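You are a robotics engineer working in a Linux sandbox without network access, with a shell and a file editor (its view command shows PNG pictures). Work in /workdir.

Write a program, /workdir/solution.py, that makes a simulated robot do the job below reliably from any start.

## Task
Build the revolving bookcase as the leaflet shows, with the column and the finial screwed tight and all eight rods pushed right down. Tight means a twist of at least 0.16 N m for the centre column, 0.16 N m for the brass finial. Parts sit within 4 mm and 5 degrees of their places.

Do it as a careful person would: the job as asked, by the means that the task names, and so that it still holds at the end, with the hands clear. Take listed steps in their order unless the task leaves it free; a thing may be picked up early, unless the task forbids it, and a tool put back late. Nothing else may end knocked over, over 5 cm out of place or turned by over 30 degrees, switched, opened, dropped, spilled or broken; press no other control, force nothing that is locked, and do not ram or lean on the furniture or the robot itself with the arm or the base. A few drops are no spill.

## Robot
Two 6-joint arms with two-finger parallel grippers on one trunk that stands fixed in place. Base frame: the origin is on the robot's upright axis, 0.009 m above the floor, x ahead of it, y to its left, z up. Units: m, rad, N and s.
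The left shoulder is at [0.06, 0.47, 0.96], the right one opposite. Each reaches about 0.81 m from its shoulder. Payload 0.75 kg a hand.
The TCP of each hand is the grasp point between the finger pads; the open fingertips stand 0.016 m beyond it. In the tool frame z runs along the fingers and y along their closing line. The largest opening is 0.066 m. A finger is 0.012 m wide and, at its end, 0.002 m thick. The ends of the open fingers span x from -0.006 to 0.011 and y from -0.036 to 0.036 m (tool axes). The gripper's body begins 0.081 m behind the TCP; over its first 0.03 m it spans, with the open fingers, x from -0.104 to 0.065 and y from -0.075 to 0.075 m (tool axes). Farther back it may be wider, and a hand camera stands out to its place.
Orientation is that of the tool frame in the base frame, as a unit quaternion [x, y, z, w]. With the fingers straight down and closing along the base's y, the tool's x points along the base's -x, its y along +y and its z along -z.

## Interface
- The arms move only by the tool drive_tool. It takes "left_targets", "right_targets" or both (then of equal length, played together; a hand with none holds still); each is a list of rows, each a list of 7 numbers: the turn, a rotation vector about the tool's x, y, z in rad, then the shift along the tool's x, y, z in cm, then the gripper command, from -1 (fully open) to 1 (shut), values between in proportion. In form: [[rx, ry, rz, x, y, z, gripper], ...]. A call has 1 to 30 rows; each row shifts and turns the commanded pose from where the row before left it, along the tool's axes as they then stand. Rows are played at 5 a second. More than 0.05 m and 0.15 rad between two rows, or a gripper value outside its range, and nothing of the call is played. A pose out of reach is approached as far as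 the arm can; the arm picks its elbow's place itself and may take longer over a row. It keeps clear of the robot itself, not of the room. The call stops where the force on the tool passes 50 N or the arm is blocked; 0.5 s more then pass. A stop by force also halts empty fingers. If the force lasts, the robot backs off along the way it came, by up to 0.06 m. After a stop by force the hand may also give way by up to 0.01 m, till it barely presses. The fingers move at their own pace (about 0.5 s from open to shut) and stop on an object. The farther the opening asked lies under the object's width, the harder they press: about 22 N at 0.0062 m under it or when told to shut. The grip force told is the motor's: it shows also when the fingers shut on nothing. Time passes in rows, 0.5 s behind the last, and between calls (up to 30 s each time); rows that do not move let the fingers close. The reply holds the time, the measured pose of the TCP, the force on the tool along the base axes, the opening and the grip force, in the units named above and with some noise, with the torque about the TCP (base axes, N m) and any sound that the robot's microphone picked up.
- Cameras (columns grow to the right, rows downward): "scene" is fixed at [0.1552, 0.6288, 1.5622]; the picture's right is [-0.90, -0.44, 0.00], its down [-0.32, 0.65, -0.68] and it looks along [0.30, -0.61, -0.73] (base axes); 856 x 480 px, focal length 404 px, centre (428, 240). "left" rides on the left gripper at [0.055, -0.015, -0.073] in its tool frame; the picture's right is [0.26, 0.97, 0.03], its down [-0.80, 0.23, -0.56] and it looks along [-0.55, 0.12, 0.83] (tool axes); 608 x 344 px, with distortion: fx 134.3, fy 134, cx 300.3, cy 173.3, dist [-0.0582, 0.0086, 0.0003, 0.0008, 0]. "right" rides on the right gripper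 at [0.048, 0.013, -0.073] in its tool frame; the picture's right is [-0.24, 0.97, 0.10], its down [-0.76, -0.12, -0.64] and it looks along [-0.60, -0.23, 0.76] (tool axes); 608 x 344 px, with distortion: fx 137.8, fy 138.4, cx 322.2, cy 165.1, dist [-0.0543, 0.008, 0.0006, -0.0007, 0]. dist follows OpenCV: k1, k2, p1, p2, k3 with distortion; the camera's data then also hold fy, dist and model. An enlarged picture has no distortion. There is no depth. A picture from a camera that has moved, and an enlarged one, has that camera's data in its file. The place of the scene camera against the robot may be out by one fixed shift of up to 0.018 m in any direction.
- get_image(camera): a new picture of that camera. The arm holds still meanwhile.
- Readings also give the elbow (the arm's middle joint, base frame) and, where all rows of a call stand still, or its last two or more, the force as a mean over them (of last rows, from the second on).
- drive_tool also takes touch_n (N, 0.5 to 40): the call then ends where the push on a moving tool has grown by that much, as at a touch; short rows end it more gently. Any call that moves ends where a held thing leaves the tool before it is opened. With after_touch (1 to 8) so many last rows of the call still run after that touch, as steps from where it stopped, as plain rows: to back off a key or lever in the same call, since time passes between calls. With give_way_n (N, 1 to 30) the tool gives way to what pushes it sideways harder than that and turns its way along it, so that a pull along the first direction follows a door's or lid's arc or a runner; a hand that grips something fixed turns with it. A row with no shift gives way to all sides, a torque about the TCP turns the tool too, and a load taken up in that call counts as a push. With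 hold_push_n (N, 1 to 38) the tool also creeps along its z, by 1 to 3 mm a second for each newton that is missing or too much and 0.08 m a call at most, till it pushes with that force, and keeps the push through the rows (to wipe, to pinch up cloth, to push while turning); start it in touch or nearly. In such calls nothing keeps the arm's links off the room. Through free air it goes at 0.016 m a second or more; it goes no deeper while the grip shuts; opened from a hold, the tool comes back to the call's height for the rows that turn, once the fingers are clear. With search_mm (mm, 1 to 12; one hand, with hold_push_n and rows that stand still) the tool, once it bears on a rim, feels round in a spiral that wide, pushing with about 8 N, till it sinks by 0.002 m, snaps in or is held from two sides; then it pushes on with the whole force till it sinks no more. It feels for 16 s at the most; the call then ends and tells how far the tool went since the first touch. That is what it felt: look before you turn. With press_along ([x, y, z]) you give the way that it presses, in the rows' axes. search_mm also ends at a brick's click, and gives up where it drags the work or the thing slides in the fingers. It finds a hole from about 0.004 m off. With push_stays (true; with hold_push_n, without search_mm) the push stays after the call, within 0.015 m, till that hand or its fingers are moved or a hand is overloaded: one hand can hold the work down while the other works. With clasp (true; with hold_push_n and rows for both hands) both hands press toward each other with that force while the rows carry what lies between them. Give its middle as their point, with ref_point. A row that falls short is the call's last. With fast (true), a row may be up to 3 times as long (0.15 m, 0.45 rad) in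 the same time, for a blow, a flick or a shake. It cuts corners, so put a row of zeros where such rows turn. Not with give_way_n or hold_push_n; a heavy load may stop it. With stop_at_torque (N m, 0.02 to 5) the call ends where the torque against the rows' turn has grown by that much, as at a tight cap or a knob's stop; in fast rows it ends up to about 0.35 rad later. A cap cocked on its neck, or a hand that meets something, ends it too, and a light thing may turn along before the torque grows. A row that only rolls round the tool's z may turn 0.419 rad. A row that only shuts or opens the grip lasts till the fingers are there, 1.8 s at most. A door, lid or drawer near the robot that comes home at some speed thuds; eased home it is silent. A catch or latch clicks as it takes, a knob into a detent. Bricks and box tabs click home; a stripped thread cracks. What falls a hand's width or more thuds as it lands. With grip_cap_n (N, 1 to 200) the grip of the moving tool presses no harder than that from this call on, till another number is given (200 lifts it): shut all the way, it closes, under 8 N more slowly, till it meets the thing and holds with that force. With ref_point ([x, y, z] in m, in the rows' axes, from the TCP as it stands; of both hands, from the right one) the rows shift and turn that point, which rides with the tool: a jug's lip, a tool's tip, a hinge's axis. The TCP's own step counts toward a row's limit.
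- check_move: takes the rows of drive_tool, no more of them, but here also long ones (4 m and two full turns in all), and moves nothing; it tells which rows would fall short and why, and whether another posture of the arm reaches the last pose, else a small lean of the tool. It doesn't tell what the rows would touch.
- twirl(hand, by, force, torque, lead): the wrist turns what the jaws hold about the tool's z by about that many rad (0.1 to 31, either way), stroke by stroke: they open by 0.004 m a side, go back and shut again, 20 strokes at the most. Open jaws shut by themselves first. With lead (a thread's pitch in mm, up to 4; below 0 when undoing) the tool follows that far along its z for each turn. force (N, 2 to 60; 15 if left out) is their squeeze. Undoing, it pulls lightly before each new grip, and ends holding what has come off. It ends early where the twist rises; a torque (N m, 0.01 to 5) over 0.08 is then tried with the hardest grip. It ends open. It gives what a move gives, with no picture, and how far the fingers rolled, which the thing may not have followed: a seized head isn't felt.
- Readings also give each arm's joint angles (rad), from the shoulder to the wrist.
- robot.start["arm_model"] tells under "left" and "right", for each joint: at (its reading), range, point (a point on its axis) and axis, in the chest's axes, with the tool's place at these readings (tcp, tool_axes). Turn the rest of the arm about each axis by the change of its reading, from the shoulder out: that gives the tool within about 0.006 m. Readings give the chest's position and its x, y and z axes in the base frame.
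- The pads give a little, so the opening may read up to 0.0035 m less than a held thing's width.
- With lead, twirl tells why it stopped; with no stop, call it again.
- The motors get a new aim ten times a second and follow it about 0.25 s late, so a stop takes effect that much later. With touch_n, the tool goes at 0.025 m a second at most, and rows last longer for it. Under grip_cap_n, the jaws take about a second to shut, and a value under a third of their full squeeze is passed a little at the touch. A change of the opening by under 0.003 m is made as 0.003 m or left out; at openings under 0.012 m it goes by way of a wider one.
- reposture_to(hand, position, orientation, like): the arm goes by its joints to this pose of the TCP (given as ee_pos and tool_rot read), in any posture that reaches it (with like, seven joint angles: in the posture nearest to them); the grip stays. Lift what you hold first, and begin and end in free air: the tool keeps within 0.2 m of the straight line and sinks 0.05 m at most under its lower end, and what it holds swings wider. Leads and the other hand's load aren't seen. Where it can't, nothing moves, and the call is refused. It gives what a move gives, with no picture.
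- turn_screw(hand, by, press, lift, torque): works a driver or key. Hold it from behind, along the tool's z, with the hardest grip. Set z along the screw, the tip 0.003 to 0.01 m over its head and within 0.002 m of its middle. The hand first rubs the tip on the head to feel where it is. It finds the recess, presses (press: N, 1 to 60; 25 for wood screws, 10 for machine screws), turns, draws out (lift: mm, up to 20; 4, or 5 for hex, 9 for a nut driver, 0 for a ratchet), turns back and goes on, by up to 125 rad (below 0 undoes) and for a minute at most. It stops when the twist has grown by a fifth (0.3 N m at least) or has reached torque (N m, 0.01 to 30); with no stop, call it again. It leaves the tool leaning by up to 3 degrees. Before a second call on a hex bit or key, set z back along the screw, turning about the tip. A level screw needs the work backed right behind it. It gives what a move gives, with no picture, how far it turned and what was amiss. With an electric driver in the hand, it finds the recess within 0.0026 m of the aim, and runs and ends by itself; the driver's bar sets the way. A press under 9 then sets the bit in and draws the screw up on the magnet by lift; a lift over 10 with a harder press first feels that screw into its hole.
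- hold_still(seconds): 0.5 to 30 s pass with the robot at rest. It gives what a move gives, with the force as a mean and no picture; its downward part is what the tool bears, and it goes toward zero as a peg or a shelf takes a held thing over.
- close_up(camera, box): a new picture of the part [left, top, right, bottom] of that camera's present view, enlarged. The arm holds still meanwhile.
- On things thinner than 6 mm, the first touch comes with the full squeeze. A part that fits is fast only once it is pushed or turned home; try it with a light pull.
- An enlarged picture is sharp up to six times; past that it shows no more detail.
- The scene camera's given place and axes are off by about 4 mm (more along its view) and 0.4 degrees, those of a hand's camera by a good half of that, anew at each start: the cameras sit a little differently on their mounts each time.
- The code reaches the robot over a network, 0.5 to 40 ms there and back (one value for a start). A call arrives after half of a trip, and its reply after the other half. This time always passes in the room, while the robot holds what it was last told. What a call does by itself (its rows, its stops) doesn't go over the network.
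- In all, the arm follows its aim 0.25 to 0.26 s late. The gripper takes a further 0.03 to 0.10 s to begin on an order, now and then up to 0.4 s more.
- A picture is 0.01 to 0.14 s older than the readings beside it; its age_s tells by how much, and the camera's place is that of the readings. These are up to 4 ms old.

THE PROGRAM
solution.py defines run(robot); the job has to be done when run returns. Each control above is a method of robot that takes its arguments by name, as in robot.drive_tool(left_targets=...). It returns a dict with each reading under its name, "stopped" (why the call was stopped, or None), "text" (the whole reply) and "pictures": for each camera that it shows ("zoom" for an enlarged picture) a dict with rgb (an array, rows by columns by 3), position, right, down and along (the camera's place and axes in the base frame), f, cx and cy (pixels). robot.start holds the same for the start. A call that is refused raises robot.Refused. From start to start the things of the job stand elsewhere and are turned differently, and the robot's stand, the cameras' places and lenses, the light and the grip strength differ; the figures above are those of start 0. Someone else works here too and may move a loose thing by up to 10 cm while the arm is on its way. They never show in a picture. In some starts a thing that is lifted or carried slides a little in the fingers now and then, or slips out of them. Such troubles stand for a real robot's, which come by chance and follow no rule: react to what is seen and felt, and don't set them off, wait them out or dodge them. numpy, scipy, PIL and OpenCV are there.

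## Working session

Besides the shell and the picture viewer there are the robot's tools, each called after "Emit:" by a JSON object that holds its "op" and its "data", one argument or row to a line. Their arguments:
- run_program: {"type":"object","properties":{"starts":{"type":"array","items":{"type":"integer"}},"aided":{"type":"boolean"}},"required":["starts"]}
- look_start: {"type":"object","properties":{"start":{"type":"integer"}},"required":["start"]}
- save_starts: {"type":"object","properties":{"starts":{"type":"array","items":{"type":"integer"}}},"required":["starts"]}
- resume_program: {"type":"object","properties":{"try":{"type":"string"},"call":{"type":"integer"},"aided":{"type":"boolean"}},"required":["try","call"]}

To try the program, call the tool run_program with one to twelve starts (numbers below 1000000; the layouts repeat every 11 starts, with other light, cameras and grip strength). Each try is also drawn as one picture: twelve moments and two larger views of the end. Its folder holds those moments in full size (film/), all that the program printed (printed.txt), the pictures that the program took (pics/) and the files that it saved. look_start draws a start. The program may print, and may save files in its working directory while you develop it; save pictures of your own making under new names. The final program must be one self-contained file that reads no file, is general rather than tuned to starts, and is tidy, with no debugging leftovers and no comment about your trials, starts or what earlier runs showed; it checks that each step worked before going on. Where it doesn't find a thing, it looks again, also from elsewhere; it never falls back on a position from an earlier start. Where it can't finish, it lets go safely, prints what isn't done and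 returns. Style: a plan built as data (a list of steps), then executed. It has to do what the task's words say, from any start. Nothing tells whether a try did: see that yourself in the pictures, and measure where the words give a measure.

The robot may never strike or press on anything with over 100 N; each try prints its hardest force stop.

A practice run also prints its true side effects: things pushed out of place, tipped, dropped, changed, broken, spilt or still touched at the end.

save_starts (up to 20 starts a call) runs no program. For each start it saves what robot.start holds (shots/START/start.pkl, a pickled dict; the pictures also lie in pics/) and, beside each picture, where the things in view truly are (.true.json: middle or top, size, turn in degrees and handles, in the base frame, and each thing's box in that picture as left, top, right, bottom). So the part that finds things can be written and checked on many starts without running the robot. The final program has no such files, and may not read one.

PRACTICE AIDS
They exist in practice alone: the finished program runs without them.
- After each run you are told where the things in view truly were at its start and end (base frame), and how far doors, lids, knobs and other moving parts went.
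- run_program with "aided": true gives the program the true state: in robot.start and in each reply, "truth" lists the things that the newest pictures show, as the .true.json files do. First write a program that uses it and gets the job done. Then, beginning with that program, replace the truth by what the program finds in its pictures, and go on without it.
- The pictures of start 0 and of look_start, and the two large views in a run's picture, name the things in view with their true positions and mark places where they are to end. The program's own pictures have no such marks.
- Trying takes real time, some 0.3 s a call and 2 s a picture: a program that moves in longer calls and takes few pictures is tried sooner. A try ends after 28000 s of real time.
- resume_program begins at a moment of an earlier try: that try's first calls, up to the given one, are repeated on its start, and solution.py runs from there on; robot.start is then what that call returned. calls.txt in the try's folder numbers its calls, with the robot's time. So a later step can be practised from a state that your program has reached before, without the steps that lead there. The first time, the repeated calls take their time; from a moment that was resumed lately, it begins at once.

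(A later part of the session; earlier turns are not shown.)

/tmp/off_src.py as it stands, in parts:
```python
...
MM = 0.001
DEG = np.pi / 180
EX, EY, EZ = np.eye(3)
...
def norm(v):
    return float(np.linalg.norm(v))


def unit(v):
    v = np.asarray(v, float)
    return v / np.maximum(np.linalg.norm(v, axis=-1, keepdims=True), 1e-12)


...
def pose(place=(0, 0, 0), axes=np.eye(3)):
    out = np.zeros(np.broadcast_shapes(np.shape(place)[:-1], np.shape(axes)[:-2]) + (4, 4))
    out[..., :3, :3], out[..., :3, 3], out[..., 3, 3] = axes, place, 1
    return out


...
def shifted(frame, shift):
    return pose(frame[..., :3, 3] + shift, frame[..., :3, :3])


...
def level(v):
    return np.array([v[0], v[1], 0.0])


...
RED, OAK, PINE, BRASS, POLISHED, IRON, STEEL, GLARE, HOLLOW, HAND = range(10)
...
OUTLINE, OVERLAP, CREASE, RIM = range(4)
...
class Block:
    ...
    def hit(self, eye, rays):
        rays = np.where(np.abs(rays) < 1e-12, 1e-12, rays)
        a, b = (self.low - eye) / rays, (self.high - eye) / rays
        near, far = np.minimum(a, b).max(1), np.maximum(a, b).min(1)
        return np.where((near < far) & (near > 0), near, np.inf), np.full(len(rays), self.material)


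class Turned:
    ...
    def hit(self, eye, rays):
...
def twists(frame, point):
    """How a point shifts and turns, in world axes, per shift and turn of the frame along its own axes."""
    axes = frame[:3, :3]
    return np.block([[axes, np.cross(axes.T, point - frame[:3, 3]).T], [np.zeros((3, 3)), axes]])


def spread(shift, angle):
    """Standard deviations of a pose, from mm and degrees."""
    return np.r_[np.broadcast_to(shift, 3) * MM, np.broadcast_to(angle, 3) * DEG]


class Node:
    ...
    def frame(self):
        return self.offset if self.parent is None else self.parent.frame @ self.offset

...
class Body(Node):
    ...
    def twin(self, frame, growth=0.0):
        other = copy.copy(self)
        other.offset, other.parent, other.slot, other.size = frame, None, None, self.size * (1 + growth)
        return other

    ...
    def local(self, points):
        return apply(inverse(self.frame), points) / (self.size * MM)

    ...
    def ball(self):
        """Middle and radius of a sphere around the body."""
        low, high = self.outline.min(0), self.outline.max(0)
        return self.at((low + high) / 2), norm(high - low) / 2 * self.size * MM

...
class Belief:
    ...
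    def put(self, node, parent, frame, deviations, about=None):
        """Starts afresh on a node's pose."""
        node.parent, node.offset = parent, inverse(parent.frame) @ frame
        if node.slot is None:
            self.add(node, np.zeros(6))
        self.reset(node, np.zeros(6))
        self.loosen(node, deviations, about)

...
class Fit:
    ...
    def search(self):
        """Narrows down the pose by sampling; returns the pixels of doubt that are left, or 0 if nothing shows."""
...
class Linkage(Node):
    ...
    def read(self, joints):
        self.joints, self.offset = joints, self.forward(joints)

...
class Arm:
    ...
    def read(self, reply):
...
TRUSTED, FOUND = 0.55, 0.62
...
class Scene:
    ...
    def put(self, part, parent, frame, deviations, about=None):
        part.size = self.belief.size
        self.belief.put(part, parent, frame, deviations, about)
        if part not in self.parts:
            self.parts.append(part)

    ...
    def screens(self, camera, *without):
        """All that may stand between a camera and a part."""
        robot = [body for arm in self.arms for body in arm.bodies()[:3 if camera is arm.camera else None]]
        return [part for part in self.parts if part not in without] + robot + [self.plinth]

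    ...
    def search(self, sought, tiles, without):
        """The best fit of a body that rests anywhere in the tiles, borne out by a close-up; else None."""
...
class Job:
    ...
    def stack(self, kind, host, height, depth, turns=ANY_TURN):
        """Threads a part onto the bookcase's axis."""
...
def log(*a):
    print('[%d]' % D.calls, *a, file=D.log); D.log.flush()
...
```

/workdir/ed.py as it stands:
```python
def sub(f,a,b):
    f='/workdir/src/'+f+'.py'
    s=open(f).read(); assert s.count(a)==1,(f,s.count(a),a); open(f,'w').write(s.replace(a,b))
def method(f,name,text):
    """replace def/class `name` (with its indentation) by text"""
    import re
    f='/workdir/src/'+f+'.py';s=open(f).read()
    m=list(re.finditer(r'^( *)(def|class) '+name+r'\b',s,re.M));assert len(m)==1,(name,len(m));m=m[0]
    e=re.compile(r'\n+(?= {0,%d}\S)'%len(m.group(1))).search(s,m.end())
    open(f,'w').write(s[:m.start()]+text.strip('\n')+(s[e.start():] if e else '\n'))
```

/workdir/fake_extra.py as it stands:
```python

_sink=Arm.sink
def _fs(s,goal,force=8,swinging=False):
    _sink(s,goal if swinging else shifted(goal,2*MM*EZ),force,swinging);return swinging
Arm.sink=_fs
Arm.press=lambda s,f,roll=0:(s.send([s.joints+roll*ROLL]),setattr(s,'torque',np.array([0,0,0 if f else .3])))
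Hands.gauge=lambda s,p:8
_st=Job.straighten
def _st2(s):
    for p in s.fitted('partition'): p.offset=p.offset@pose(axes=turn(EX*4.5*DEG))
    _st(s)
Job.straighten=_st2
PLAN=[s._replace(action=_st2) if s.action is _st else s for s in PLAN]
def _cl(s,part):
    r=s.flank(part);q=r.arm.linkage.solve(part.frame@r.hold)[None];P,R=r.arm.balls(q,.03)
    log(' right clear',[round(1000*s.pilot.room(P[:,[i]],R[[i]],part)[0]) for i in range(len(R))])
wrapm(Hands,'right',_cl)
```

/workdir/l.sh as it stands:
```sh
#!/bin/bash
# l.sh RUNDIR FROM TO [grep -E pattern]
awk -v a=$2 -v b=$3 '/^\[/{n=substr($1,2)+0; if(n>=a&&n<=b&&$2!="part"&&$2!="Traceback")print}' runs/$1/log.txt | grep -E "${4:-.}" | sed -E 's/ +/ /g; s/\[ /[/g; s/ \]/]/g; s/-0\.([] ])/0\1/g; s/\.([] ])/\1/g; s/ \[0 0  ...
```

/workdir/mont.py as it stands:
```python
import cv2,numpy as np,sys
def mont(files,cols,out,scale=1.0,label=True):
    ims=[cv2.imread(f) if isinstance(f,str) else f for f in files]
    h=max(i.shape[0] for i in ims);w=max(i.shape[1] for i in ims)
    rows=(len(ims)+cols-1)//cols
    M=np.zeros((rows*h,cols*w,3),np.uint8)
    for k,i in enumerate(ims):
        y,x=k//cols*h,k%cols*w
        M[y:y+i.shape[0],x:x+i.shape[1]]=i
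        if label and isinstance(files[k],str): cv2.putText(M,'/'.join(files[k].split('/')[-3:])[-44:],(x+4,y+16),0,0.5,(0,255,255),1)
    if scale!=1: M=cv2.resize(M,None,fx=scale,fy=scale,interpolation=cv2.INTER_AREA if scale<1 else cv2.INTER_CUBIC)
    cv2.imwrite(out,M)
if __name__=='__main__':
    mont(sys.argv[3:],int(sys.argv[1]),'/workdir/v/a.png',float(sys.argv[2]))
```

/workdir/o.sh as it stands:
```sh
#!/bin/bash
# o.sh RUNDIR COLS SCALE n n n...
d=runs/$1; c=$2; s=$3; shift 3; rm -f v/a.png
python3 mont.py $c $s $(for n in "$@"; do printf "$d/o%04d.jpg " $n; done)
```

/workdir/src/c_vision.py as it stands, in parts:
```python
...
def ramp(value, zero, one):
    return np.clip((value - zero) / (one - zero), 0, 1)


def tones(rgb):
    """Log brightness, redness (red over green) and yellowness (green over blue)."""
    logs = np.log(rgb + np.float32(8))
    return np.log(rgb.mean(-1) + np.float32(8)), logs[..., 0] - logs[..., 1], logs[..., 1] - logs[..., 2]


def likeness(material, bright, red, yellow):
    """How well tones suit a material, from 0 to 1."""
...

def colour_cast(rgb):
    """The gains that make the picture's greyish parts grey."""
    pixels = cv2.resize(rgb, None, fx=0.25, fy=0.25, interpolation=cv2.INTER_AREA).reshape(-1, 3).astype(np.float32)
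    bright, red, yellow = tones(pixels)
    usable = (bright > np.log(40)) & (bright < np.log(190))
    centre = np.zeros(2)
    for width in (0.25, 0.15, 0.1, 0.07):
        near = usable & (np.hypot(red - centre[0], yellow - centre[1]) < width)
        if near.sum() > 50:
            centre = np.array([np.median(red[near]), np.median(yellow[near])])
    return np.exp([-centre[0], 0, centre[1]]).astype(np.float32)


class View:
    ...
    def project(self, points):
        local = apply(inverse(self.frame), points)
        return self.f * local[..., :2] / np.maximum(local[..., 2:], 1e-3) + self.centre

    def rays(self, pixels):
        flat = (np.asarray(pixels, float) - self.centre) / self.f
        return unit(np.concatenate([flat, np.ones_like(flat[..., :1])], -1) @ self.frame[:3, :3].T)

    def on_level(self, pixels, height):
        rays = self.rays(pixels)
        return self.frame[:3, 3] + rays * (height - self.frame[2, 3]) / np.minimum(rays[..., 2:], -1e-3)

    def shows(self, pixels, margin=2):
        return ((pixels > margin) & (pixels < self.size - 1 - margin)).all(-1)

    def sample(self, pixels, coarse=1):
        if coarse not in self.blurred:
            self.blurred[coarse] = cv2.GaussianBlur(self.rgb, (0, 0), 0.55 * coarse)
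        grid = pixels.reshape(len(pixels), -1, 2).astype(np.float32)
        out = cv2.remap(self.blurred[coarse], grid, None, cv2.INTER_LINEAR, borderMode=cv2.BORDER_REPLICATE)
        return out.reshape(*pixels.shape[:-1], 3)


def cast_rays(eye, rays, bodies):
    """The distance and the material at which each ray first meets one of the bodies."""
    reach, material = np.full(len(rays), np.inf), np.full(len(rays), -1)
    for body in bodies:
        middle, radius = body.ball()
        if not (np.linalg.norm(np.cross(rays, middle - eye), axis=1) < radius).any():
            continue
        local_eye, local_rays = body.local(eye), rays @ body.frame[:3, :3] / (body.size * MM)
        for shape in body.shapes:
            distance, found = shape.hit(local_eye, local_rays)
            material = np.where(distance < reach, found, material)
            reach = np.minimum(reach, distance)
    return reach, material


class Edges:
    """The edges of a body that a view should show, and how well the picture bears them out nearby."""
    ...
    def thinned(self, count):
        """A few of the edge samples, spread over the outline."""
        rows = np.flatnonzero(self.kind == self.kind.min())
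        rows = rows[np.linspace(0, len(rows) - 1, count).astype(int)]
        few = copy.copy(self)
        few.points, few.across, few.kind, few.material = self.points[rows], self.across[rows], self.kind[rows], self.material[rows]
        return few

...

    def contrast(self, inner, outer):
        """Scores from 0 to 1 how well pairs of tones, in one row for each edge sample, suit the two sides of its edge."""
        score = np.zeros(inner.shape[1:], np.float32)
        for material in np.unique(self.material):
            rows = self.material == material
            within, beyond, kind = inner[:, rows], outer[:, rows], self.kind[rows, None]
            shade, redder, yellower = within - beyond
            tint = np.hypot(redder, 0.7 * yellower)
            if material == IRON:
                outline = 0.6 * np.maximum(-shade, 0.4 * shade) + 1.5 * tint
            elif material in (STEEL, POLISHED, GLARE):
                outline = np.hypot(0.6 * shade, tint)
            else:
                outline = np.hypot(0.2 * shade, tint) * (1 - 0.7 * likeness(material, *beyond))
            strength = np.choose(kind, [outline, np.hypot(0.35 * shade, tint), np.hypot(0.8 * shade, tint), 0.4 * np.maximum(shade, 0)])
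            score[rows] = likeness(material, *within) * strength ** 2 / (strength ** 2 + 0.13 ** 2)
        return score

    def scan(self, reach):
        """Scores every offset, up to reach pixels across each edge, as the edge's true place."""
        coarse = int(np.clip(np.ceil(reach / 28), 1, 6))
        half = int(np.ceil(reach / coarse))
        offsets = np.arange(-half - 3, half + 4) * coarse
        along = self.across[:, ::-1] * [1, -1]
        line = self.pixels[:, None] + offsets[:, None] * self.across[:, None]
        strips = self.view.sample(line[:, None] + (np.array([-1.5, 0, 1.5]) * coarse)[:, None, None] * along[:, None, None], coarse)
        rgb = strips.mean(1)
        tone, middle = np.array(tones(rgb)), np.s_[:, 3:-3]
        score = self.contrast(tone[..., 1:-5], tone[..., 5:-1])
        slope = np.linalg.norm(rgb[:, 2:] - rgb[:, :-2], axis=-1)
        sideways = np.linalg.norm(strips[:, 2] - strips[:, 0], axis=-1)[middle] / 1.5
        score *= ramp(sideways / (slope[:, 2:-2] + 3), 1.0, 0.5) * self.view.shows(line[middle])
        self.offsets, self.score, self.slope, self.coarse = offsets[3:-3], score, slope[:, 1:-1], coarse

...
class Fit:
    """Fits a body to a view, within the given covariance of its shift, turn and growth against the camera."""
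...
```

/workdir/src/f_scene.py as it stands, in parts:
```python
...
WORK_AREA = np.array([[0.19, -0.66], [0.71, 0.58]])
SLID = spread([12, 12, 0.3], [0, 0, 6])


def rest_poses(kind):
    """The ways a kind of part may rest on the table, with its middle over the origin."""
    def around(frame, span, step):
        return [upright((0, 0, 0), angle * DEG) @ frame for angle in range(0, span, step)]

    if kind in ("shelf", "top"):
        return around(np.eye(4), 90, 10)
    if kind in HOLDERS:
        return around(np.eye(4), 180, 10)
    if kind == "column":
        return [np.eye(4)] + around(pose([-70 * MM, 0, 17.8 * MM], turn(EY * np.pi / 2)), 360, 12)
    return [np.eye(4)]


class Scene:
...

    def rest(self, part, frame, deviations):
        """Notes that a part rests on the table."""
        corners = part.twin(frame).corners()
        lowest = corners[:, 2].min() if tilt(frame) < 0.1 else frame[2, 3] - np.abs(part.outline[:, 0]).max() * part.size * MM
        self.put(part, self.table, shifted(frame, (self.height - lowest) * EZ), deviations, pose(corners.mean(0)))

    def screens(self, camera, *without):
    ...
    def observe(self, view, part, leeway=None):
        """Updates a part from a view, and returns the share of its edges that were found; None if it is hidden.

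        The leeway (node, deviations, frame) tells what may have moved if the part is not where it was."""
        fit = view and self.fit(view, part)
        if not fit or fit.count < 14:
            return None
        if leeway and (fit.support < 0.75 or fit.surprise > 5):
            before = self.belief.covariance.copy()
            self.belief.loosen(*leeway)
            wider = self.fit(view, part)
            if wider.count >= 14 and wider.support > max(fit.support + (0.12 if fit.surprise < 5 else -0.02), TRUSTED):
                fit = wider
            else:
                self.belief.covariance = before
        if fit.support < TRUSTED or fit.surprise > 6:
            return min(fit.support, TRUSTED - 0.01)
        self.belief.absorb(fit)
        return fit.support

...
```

```bash
cd /workdir && ./l.sh 029_start102 1010 1092 'obs|gauged|travel|SETB|STEP|sink|short|take|press'; ./o.sh 029_start102 3 0.8 1059 1060 1061
```

```text
[1010] obs left rod .93 (.93 n28 s1.1) [-.4 -.1 -.1] [-.1 .2 0]
[1012] travel right [236.4 -13.9 1144.5] miss [3.4 -2.8 8.3] q [65 21 47 13 96 -43] cpu .1
[1013] obs right top .90 (.90 n223 s1.7) [-.1 -.2 -.2] [.1 0 0]
[1014] obs scene top .82 (.82 n214 s.7)
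[1015] obs left top .90 (.90 n140 s1.0)
[1016] obs right rod .95 (.95 n144 s.9) [.1 -1.1 .1] [-.4 0 0]
[1017] obs scene rod hidden (.00 n0 s.0)
[1018] obs left rod .98 (.98 n115 s1.0) [.1 -.1 .2] [.1 .1 0]
[1021] obs right top .90 (.90 n227 s.9)
[1022] obs scene top .82 (.82 n246 s.7)
[1023] obs left top .91 (.91 n140 s1.0)
[1024] obs right rod .92 (.92 n145 s.2) [-.1 0 0]
[1025] obs scene rod hidden (.00 n0 s.0)
[1026] obs left rod .98 (.98 n111 s.6) [.1 0 0]
[1031] sink True {'swinging': True} miss [2 1.1 -.3] push 0 [-1, 0, 1, -1] F [-1.3 -3.1 -2.4]
[1033] obs right rod .90 (.90 n136 s2.0) [1.3 0 0] [0 -.4 .2]
[1034] obs scene rod hidden (.00 n0 s.0)
[1035] obs left rod .97 (.97 n92 s1.2) [.3 -.7 .2] [-.2 0 0]
[1035] shortfall -1.6
[1039] obs right shelf .67 (.67 n51 s1.2) (.70 n50 s.7) [-.1 .1 0] [0 0 -.1]
[1040] obs scene shelf .88 (.88 n120 s.8) [.1 0 0]
[1041] obs left shelf .68 (.68 n145 s.8) (.70 n144 s.6)
[1042] obs right rod .63 (.63 n24 s.2) (.61 n21 s.2)
[1043] obs scene rod hidden (.00 n0 s.0)
[1044] obs left rod hidden (.00 n0 s.0)
[1049] sink True {'swinging': True} miss [-.4 1.5 0] push -0 [1, 1, 1, 2, 5] F [.6 .9 4.9]
[1051] obs right rod .57 (.34 n14 s.3) (.57 n14 s.5) [-.4 .5 -1.3] [.2 .1 -.2]
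[1052] obs scene rod hidden (.00 n0 s.0)
[1053] obs left rod hidden (.00 n0 s.0)
[1053] shortfall -3.2
[1054] press [8] moved [.3 .1 -1.4] F [1.6 .3 9.3] twist .0
[1056] obs right rod hidden (.53 n9 s.1)
[1057] obs scene rod hidden (.00 n0 s.0)
[1058] obs left rod hidden (.00 n0 s.0)
[1059] obs right rod hidden (.53 n9 s.1)
[1060] obs scene rod hidden (.00 n0 s.0)
[1061] obs left rod hidden (.00 n0 s.0)
[1061] SETBACK the rod is not as it was in the fingers sight <- shortfall <- insert_rod <- act
[1063] obs scene shelf .83 (.83 n110 s.3) [0 .3 0]
[1063] obs right shelf .56 (.56 n58 s1.0) (.58 n58 s.8) [-.3 -.1 0] [0 0 -.1]
[1065] obs scene top .79 (.79 n264 s2.5) [.4 .2 0] [0 0 .5]
[1065] obs right top .30 (.30 n128 s1.6) (.39 n130 s2.2)
[1069] obs scene shelf .87 (.87 n109 s.4) [.2 .3 0] [0 0 -.1]
[1069] obs left shelf .69 (.69 n134 s.9) (.69 n133 s.4) [-.1 -.1 0] [0 0 .1]
[1071] obs scene top .81 (.81 n263 s.9) [-.1 -.1 0] [0 0 .3]
[1071] obs left top .91 (.91 n117 s1.2) [-.1 .1 0]
[1071] STEP 14 rod 1 pushed down t 1567 cpu 55
[1074] obs right shelf .73 (.73 n49 s1.2) (.70 n49 s1.3) [-.1 -.1 0]
[1075] obs scene shelf .87 (.87 n122 s1.1) [.1 -.1 0]
[1076] obs left shelf .69 (.69 n144 s.8) (.69 n144 s.6)
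[1077] obs right rod .68 (.41 n15 s.4) (.68 n20 s.2) [-.4 1.7 -.1] [.5 .1 -.2]
[1078] obs scene rod hidden (.00 n0 s.0)
[1079] obs left rod hidden (.00 n0 s.0)
[1084] sink True {'swinging': True} miss [2.3 1 -.5] push -0 [0, 0, 0, 1, 1] F [-.6 -1.6 .9]
[1086] obs right rod hidden (.22 n8 s.2)
[1087] obs scene rod hidden (.00 n0 s.0)
[1088] obs left rod hidden (.00 n0 s.0)
[1089] obs right rod hidden (.39 n8 s.2)
[1090] obs scene rod hidden (.00 n0 s.0)
[1091] obs left rod hidden (.00 n0 s.0)
[1091] SETBACK the rod is not as it was in the fingers sight <- shortfall <- plunge <- insert_rod <- act
```

View /workdir/v/a.png

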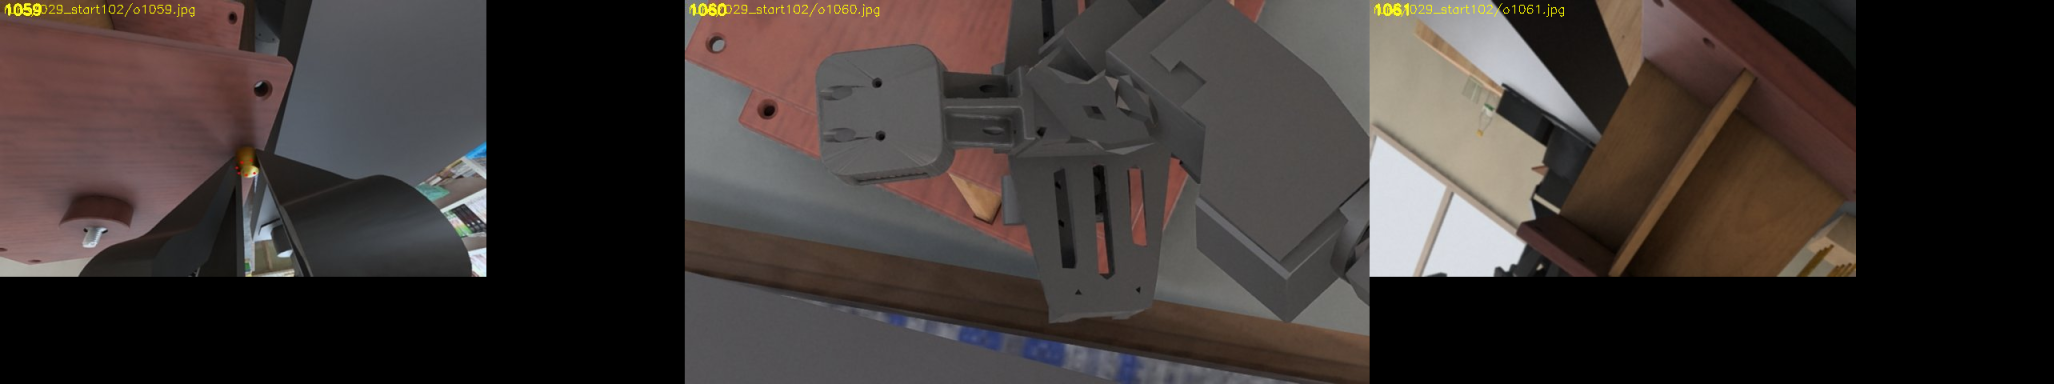

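```bash
cd /workdir && cat > st2.py <<'E'
import re,sys,glob,collections,numpy as np
for f in sorted(glob.glob('runs/%s_start*/log.txt'%sys.argv[1])):
    L=open(f).read().split('\n'); out=[]; w=None; on=False
    for i,l in enumerate(L):
        if 'STEP 14' in l: on=True
        if on and w is None and 'travel' in l: w=re.sub(' +',' ',l.split('miss')[0].split('travel')[1]+l.split('q ')[1].split('cpu')[0])
        if 'press [8' in l:
            s=[re.search(r'obs (\w)\w+ rod (\S+) \(\S+ n(\d+)',x) for x in L[i+1:i+4]]
            out.append(','.join(m[1]+m[3] for m in s if m))
    if out: print(f[9:18],w,' '.join(out))
E
python3 st2.py 029; cat fk.sh; sed -n 1,80p fake.py
```

```text
start100/  left [382.3 315.4 970.2] [ 3. 25. 104. -62. 105. 106.]  r37,s0,l0 r96,s0,l42 r18,s0,l33 r94,s0,l69 r9,s0,l30 r90,s0,l69 r14,s0,l41 r75,s0,l71
start102/  left [354.6 339. 910.4] [ 7. 31. 113. -58. 100. 130.]  r9,s0,l0
start103/  left [313.1 422.5 986. ] [ 26. 10. 123. -50. 105. 114.]  r93,s0,l83 r14,s0,l48 r102,s0,l83 r12,s0,l44 r106,s0,l83 r18,s0,l51 r102,s0,l84 r15,s0,l55
start106/  left [306.7 373.7 939.5] [ 18. 20. 128. -59. 102. 128.]  r27,s103,l0 r67,s143,l77 r25,s81,l11 r68,s137,l40 r18,s94,l0 r63,s131,l37 r13,s71,l39 r64,s131,l80
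start108/  left [433.4 301.7 933.8] [ 1. 41. 85. -64. 109. 113.]  r20,s117,l0 r118,s0,l0 r108,s132,l0 r12,s46,l0 r103,s130,l76 r12,s45,l47 r108,s132,l77 r12,s45,l47
start110/  left [321.3 352.3 929.2] [ 16. 22. 127. -62. 98. 128.]  r107,s0,l92 r19,s0,l21 r108,s0,l93 r11,s0,l38 r111,s0,l92 r35,s0,l43 r109,s0,l92 r46,s0,l50
start99/l  left [361.1 404. 846.6] [ 15. 45. 105. -51. 104. 126.]  r95,s141,l102 r15,s131,l42 r125,s107,l40 r14,s137,l48 r108,s126,l53 r14,s134,l50 r106,s125,l90 r19,s132,l0
#!/bin/bash
cd /workdir; (timeout 550 python3 fake.py ck/s{0,1,2,3,4}/ck0000.pkl & timeout 550 python3 fake.py ck/s{5,7,8,9,10}/ck0000.pkl; wait)
"""fake.py CK... : plays the plan from a checkpoint on an ideal robot without pictures (planner test)"""
import sys,glob,os
src=''.join(open(f).read() for f in sorted(glob.glob('/workdir/src/*.py')))+open('/workdir/z_dev.py').read()
open('/tmp/fake_src.py','w').write(src)
exec(compile(src,'/tmp/fake_src.py','exec'),globals())
PLAY[:]=1e-6; STRICT=0
class Fake:
    class Refused(Exception): pass
    def __init__(s,job): s.job=job;s.F={a.name:a.nominal.forward(a.joints) for a in job.scene.arms};s.w={'left':.066,'right':.066};s.t=0
    def drive_tool(s,**k):
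        for h in s.F:
            for r in k.get(h+'_targets',[]):
                s.F[h]=s.F[h]@pose(np.array(r[3:6])/100,turn(r[:3]));s.w[h]=(1-r[6])*.033 or D.width;s.t+=.2
        s.t+=.5;o=dict(stopped=None,text='',time=s.t)
        for h,F in s.F.items(): o.update({h+'_ee_pos':F[:3,3],h+'_tool_rot':Rotation.from_matrix(F[:3,:3]).as_quat(),h+'_gripper_width':s.w[h],h+'_ft_force':[0,0,0],h+'_wrist_torque':[0,0,0]})
        return o
D.width=0
wrapm(Hands,'pinch',lambda s,part,arm,handle,*a,**k:setattr(D,'width',handle.width*MM*part.size))
def blind():
    Scene.view=lambda *a,**k:None
    Scene.observe=lambda *a,**k:0.9
if os.path.exists('/workdir/fake_extra.py'): exec(open('/workdir/fake_extra.py').read())
if __name__=='__main__':
  blind()
  for ck in sys.argv[1:]:
    first,D.calls,job=Upk(open('/workdir/'+ck,'rb')).load()
    d='/tmp/fake/'+ck.split('/')[-2];os.makedirs(d,exist_ok=True);os.chdir(d);D.log=open('log.txt','w')
    upgrade(job);first+=ck.startswith('ck/')
    for a in job.scene.arms: a.aim=a.joints
    D.robot=Fake(job);t=time.process_time()
    try:
        for i,s in list(enumerate(PLAN))[first:]: traced(i,s).action(job,*s.arguments)
        print(ck,'ok',D.calls,'cpu %.0f'%(time.process_time()-t),mm(job.site))
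    except Exception as e:
        print(ck,i,s.title,repr(e),job.site is not None and mm(job.site));log(traceback.format_exc())
        if not isinstance(e,RuntimeError): print(traceback.format_exc()[-900:]);break
    state(job)
```

```bash
cd /workdir && cat ed.py build.py fake_extra.py; cat off.py; ls *.py; ls ck shots | head -60 | tr '\n' ' '
```

```text
def sub(f,a,b):
    f='/workdir/src/'+f+'.py'
    s=open(f).read(); assert s.count(a)==1,(f,s.count(a),a); open(f,'w').write(s.replace(a,b))
def method(f,name,text):
    """replace def/class `name` (with its indentation) by text"""
    import re
    f='/workdir/src/'+f+'.py';s=open(f).read()
    m=list(re.finditer(r'^( *)(def|class) '+name+r'\b',s,re.M));assert len(m)==1,(name,len(m));m=m[0]
    e=re.compile(r'\n+(?= {0,%d}\S)'%len(m.group(1))).search(s,m.end())
    open(f,'w').write(s[:m.start()]+text.strip('\n')+(s[e.start():] if e else '\n'))
"""build.py [final] [last=N] [ck=path] [loose=N setbacks allowed] [first=step] [x=extra.py]"""
import sys,glob,base64,zlib
a=dict((x.split('=')+[1])[:2] for x in sys.argv[1:])
s=''.join(open(f).read() for f in sorted(glob.glob('/workdir/src/*.py')))
if 'final' not in a:
    s+=open('/workdir/z_dev.py').read()
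    s+='\nLAST=%s\nSTRICT=%s\nRESUME=%r\n'%(a.get('last',99),'%s\nFIRST=%s'%(a.get('loose',0),a.get('first',0)),base64.b64encode(zlib.compress(open(a['ck'],'rb').read())) if 'ck' in a else None)
    if 'x' in a: s+=open(a['x']).read()
compile(s,'solution.py','exec')
open('/workdir/solution.py','w').write(s)

_sink=Arm.sink
def _fs(s,goal,force=8,swinging=False):
    _sink(s,goal if swinging else shifted(goal,2*MM*EZ),force,swinging);return swinging
Arm.sink=_fs
Arm.press=lambda s,f,roll=0:(s.send([s.joints+roll*ROLL]),setattr(s,'torque',np.array([0,0,0 if f else .3])))
Hands.gauge=lambda s,p:8
_st=Job.straighten
def _st2(s):
    for p in s.fitted('partition'): p.offset=p.offset@pose(axes=turn(EX*4.5*DEG))
    _st(s)
Job.straighten=_st2
PLAN=[s._replace(action=_st2) if s.action is _st else s for s in PLAN]
def _cl(s,part):
    r=s.flank(part);q=r.arm.linkage.solve(part.frame@r.hold)[None];P,R=r.arm.balls(q,.03)
    log(' right clear',[round(1000*s.pilot.room(P[:,[i]],R[[i]],part)[0]) for i in range(len(R))])
wrapm(Hands,'right',_cl)
"""offline helpers: src + z_dev loaded, checkpoints and saved pictures"""
import sys,glob,os,json
src=''.join(open(f).read() for f in sorted(glob.glob('/workdir/src/*.py')))+open('/workdir/z_dev.py').read()
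open('/tmp/off_src.py','w').write(src)
exec(compile(src,'/tmp/off_src.py','exec'),globals())
from mont import mont
np.set_printoptions(precision=2)
D.log=open('/tmp/off_log.txt','w')
def load(run,n): return Upk(open('/workdir/runs/%s/ck%04d.pkl'%(run,n),'rb')).load()[2]
def zooms(run): return sorted(glob.glob('/workdir/runs/%s/pics/*zoom.png'%run),key=lambda f:int(os.path.basename(f).split('_')[0]))
def pic(f):
    p=json.load(open(f[:-3]+'json'));p['rgb']=cv2.imread(f)[:,:,::-1];return p
def draw(view,bodies,others=(),k=1,spacing=5):
    im=cv2.resize(np.clip(view.rgb,0,255).astype(np.uint8)[:,:,::-1],None,fx=k,fy=k,interpolation=cv2.INTER_CUBIC).copy()
    for b in bodies:
        e=Edges(view,b,[o for o in list(bodies)+list(others) if o is not b],spacing)
        if not len(e): continue
        e.scan(4);off,sc=e.match(1.5)
        for p,o,s in zip(e.pixels,off,sc):
            g=(abs(o)<1.5)*ramp(s,.1,.35)
            cv2.circle(im,tuple(int(x) for x in np.round(((p+0.5)*k-0.5)*16)),16,(0,int(255*g),int(255*(1-g))),-1,cv2.LINE_AA,4)
    return im
class Cam:
    def __init__(s,o): s.gains,s.frame,s.name,s.place=o['gains'],o['frame'],o['cam'],o['frame'][:3,3]
def observations(run):
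    out=[];f=open('/workdir/runs/%s/obs.pkl'%run,'rb');Z=zooms(run)
    while True:
        try: out.append(Upk(f).load())
        except EOFError: break
    fs=[json.load(open(z[:-3]+'json'))['f'] for z in Z]
    for k0 in range(len(Z)):
        if all(o['k']+k0<len(Z) and abs(fs[o['k']+k0]-o['f'])<.2 for o in out[:20]): break
    else: raise Exception('no match %d %d'%(len(Z),out[-1]['k']))
    out=[o for o in out if o['k']+k0<len(Z)]
    for o in out: o['file']=Z[o['k']+k0];o['run']=run
    return out
def view_of(o): return View(pic(o['file']),Cam(o))
def screens_of(o): return [Body(k,F.astype(float),s) for k,F,s in o['screens']]
build.py
dd.py
dev.py
e1.py
ed.py
ev.py
fake.py
fake_extra.py
mont.py
off.py
plot.py
show_truth.py
slides.py
sol_028.py
solution.py
st.py
st2.py
t1.py
t10.py
t11.py
t2.py
t3.py
t4.py
t5.py
t6.py
t7.py
t8.py
t9.py
tools.py
top.py
z_dev.py
ck: s0 s1 s10 s2 s3 s4 s5 s6 s7 s8 s9  shots: 0 1 10 11 12 13 14 15 16 17 18 19 2 3 4 5 6 7 8 9 
```

```bash
cd /workdir && cat > e2.py <<'E'
from ed import *
# ---- vision
method('c_vision','cast_rays','''
def cast_rays(eye, rays, bodies):
    """The distance and the material at which each ray first meets one of the bodies."""
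    reach, material = np.full(len(rays), np.inf), np.full(len(rays), -1)
    for body in bodies:
        middle, radius = body.ball()
        near = np.flatnonzero(norm(middle - eye) ** 2 - (rays @ (middle - eye)) ** 2 < radius ** 2)
        for shape in body.shapes if len(near) else ():
            distance, found = shape.hit(body.local(eye), rays[near] @ body.frame[:3, :3] / (body.size * MM))
            first = distance < reach[near]
            reach[near[first]], material[near[first]] = distance[first], found[first]
    return reach, material
''')
method('c_vision','sweep','''
class Sweep:
    """Tries a body at many places in a view, heeding only the edges that the known bodies neither hide nor explain."""

    def __init__(self, view, known):
        grid = np.stack(np.meshgrid(*(np.arange(0, count, 2) for count in view.size)), -1)
        reach, material = cast_rays(view.frame[:3, 3], view.rays(grid.reshape(-1, 2)), known)
        reach = np.minimum(reach, 9).reshape(grid.shape[:2]).astype(np.float32)
        reach *= cv2.morphologyEx(reach, cv2.MORPH_GRADIENT, np.ones((3, 3))) < 25 * MM
        self.view, self.layers = view, np.dstack([reach, material.reshape(reach.shape).astype(np.float32)])

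    def best(self, body, shifts, step):
        """The best score of the body at any of the shifts, which are a step apart, and the pose that gets it."""
        view, eye = self.view, self.view.frame[:3, 3]
        body, shifts = body.twin(shifted(body.frame, shifts.mean(0))), shifts - shifts.mean(0)
        middle, radius = body.ball()
        zoom = view.f / norm(middle - eye)
        edges = Edges(view, body, [], 0.5 * radius * zoom)
        if len(edges) < 10:
            return 0.0, body.frame
        for some, keep in ((edges.thinned(16), 60), (edges, 1)):
            points = some.points[:, None] + shifts
            pixels = view.project(points)
            reach, backdrop = cv2.split(cv2.remap(self.layers, pixels.astype(np.float32) / 2, None, cv2.INTER_NEAREST))
            across = max(0.7 * step * zoom, 1.5) * some.across[:, None]
            inner, outer = (np.array(tones(view.sample(pixels + side * across))) for side in (-1, 1))
            kinds = np.where(backdrop == some.material[:, None], CREASE, some.kind[:, None])
            score = contrast(np.where(some.material == POLISHED, BRASS, some.material), kinds, inner, outer)
            shown = reach > np.linalg.norm(points - eye, axis=-1) - 6 * MM
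            score = np.average(score * shown, 0, np.where(some.kind < CREASE, 1, 0.1))
            shifts = shifts[np.argsort(-score)[:keep]]
        return score.max(), shifted(body.frame, shifts[0])
''')
s=open('src/c_vision.py').read()
a=s.index('    def contrast(self, inner, outer):');b=s.index('    def scan(self, reach):')
s=s[:a]+s[b:]
s=s.replace('self.contrast(tone[..., 1:-5], tone[..., 5:-1])','contrast(self.material, self.kind[:, None], tone[..., 1:-5], tone[..., 5:-1])')
s=s.replace('''def colour_cast(rgb):''','''def contrast(materials, kinds, inner, outer):
    """Scores from 0 to 1 how well pairs of tones, in one row for each edge sample, suit the two sides of its edge."""
    score = np.zeros(inner.shape[1:], np.float32)
    for material in np.unique(materials):
        rows = materials == material
        within, beyond = inner[:, rows], outer[:, rows]
        shade, redder, yellower = within - beyond
        tint = np.hypot(redder, 0.7 * yellower)
        if material == IRON:
            outline = 0.6 * np.maximum(-shade, 0.4 * shade) + 1.5 * tint
        elif material in (STEEL, POLISHED, GLARE):
            outline = np.hypot(0.6 * shade, tint)
        else:
            outline = np.hypot(0.2 * shade, tint) * (1 - 0.7 * likeness(material, *beyond))
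        strength = np.choose(kinds[rows], [outline, np.hypot(0.35 * shade, tint), np.hypot(0.8 * shade, tint), 0.4 * np.maximum(shade, 0)])
        score[rows] = likeness(material, *within) * strength ** 2 / (strength ** 2 + 0.13 ** 2)
    return score


def colour_cast(rgb):''')
a=s.index('    def on_level(');b=s.index('    def shows(')
s=s[:a]+s[b:]
open('src/c_vision.py','w').write(s)
# ---- scene
sub('f_scene','SLID = spread([12, 12, 0.3], [0, 0, 6])\n','''SLID = spread([12, 12, 0.3], [0, 0, 6])
SYMMETRY = {"shelf": 90, "top": 90, "rack": 180, "stand": 180, "partition": 180}
TUMBLES = {"ring": (30, (25, 90)), "finial": (20, (25, 90, 115)), "column": (12, (45, 70, 90, 110, 135)),
           "rod": (4, (40, 70, 89, 110, 140)), "partition": (10, range(0, 91, 15)),
           "shelf": (10, (10, 20, 30, 45, 60)), "top": (10, (10, 20, 30, 45, 60))}
''')
method('f_scene','rest_poses','''
def stance_of(part, axes):
    """The frame with the given axes at which a part has its middle over the origin and its lowest point level with it."""
    turned = part.twin(pose(axes=axes))
    return pose(-level(turned.ball()[0]) - turned.corners()[:, 2].min() * EZ, axes)


def stances(part, fallen):
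    """The ways a part may rest. One that has fallen may also lie or lean: its tumbles are a step of yaw and some tilts."""
    step, tilts = TUMBLES[part.kind] if fallen else (12, [90] * (part.kind == "column"))
    sides = [0, 90] if part.kind == "partition" else [0]
    angles = {*itertools.product(range(0, SYMMETRY.get(part.kind, 1), 10), [0], [0]), *itertools.product(range(0, 360, step), tilts, sides)}
    return [stance_of(part, axes) for axes in Rotation.from_euler("ZXY", sorted(angles), degrees=True).as_matrix()]
''')
method('f_scene','rest','''
    def rest(self, part, frame, deviations):
        """Notes that a part rests on the table."""
        corners = part.twin(frame).corners()
        self.put(part, self.table, shifted(frame, (self.height - corners[:, 2].min()) * EZ), deviations, pose(corners.mean(0)))
''')
sub('f_scene','''        if fit.support < TRUSTED or fit.surprise > 6:
            return min(fit.support, TRUSTED - 0.01)
''','''        if fit.support < TRUSTED + 0.2 * ramp(norm(fit.found.axis - part.axis), 1 * DEG, 2.5 * DEG) or fit.surprise > 6:
            return min(fit.support, TRUSTED - 0.01) if fit.count >= 30 else None
''')
method('f_scene','search','''
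    def resting_places(self, cell, step, supports):
        """A grid of points on the table around the middle of a cell, and on top of the supports there."""
        ticks, sky = np.arange(-0.135, 0.135, step), cell + 50 * EZ
        spots = cell + np.stack(np.meshgrid(ticks, ticks, [0]), -1).reshape(-1, 3)
        rise = 50 - cast_rays(sky, unit(spots - sky), supports)[0]
        return np.r_[spots, spots[rise > 0] + np.outer(rise[rise > 0], EZ)]

    def search(self, sought, tiles, without, fallen=False):
        """The best fit of a body that rests anywhere in the tiles, borne out by a close-up; else None."""
        step = np.clip(0.07 * sought.ball()[1], 3 * MM, {"stand": 6, "rod": 4}.get(sought.kind, 10) * MM)
        supports = [part for part in self.parts + [self.plinth] if fallen and part not in without]
        growth = 0.008 + np.sqrt(self.belief.covariance[0, 0])
        bodies, hits = [sought.twin(stance) for stance in stances(sought, fallen)], []
        for view, cells in tiles:
            sweep = Sweep(view, self.screens(view.camera, *without))
            for spots in (self.resting_places(cell, step, supports) for cell in cells):
                hits += [(*sweep.best(body, spots, step), view) for body in bodies]

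        def refit(view, frame, reach):
            part = sought.twin(frame)
            root = np.diag(np.r_[np.zeros(6), growth])
            root[:6, :6] = twists(pose(part.ball()[0]), part.place) * (spread(reach + 3, 6) if fallen else spread([reach, reach, 0.5], [0, 0, 5]))
            return Fit(view, part, self.screens(view.camera, *without), root @ root.T)

        rough = [(score, refit(view, frame, step / MM)) for score, frame, view in sorted(hits, key=lambda hit: -hit[0])[:20 if fallen else 10]]
        rough = [fit for score, fit in sorted(rough, key=lambda pair: -pair[0] - pair[1].support) if fit.count >= 20]
        close = []
        for fit in rough[:5]:
            if fit.support > max(0.4, rough[0].support - 0.2) and all(norm(fit.found.place - c.body.place) > 0.012 for c in close):
                view = self.view(fit.view.camera, fit.found.corners(), 15 * MM)
                close += [refit(view, fit.found.frame, 3)] if view else []
        return max((fit for fit in close if fit.support > FOUND and fit.count >= 30), key=lambda fit: fit.support, default=None)
''')
E
python3 e2.py; cat ev.py; cat top.py
```

```text
"""ev.py kinds runs... : re-fit saved observations, support stats per kind and camera, and for displaced (false) poses"""
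from off import *
def evaluate(O,neg=True):
    rng=np.random.default_rng(0);R={}
    for o in O:
        v,S=view_of(o),screens_of(o);b=Body(o['part'].kind,o['part'].frame,o['part'].size)
        f=Fit(v,b,S,o['cov']+np.diag(np.r_[spread(1,.5),0]**2));o['fit']=f;f.view=None
        if f.count<14: continue
        g=0
        if neg:
            g=Fit(v,b.twin(shifted(b.frame,.06*heading(rng.uniform(0,7)))),S,o['cov']+np.diag(np.r_[spread([8,8,2],[2,2,4]),0]**2));g=g.support*(g.count>=14)*(norm(g.found.place-b.place)>.01)
        o['neg']=g
        R.setdefault((b.kind,o['cam']=='scene'),[]).append((f.support,g))
    for k,v in sorted(R.items()):
        v=np.array(v);print('%-10s %-5s n%-4d'%(k[0],['hand','scene'][k[1]],len(v)),np.percentile(v[:,0],[0,10,50,90]),'ok %.2f'%(v[:,0]>=TRUSTED).mean(),*(('| false',np.percentile(v[:,1],[50,90,100])) if neg else ()))
def pick(kinds,runs,n=40):
    O=[o for r in runs for o in observations(r)];out=[]
    for k in kinds:
        for sc in (0,1):
            L=[o for o in O if o['part'].kind==k and (o['cam']=='scene')==sc and o['n']>60];out+=L[::max(1,len(L)//n)]
    return out
def worst(O,n=6,cols=3,k=.7,skip=0):
    W=sorted([o for o in O if o['fit'].count>=14],key=lambda o:o['fit'].support)[skip:][:n]
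    print([(o['run'],o['n'],round(o['fit'].support,2)) for o in W]);mont([draw(view_of(o),[o['fit'].found],screens_of(o)) for o in W],cols,'v/a.png',k)
if __name__=='__main__':
    O=pick(sys.argv[1].split(','),sys.argv[2:]);evaluate(O);worst(O)
"""top.py RUN:N ... : plan view of the belief at checkpoints"""
from off import *
def plan_view(job,extra=()):
    im=np.full((480,1100,3),255,np.uint8);px=lambda p:np.rint(np.c_[550-700*np.atleast_2d(p)[:,1],560-700*np.atleast_2d(p)[:,0]]).astype(np.int32)
    if job.bare is not None:
        for p in px(job.bare): cv2.circle(im,tuple(map(int,p)),2,(0,200,0),-1)
    for p in job.scene.parts:
        cv2.polylines(im,[cv2.convexHull(px(p.corners()))],True,(0,0,160),1)
    if job.site is not None: cv2.circle(im,tuple(map(int,px(job.site)[0])),int(700*.156*job.belief.size),(255,0,0),1)
    for a in job.scene.arms: cv2.circle(im,tuple(map(int,px(a.shoulder)[0])),int(700*.53),(160,160,160),1)
    cv2.line(im,(0,int(560-700*.175)),(1100,int(560-700*.175)),(0,0,0),1)
    for p in px(np.reshape(extra,(-1,3))): cv2.circle(im,tuple(map(int,p)),4,(255,0,255),1)
    return im
if __name__=='__main__':
    ims=[]
    for a in sys.argv[1:]:
        r,n=a.split(':');job=load(r,int(n));ims.append(plan_view(job,job.free_spots(job.scene.the('column'))))
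    cv2.imwrite('v/a.png',cv2.resize(np.vstack(ims),None,fx=.8,fy=.8,interpolation=cv2.INTER_AREA))
```

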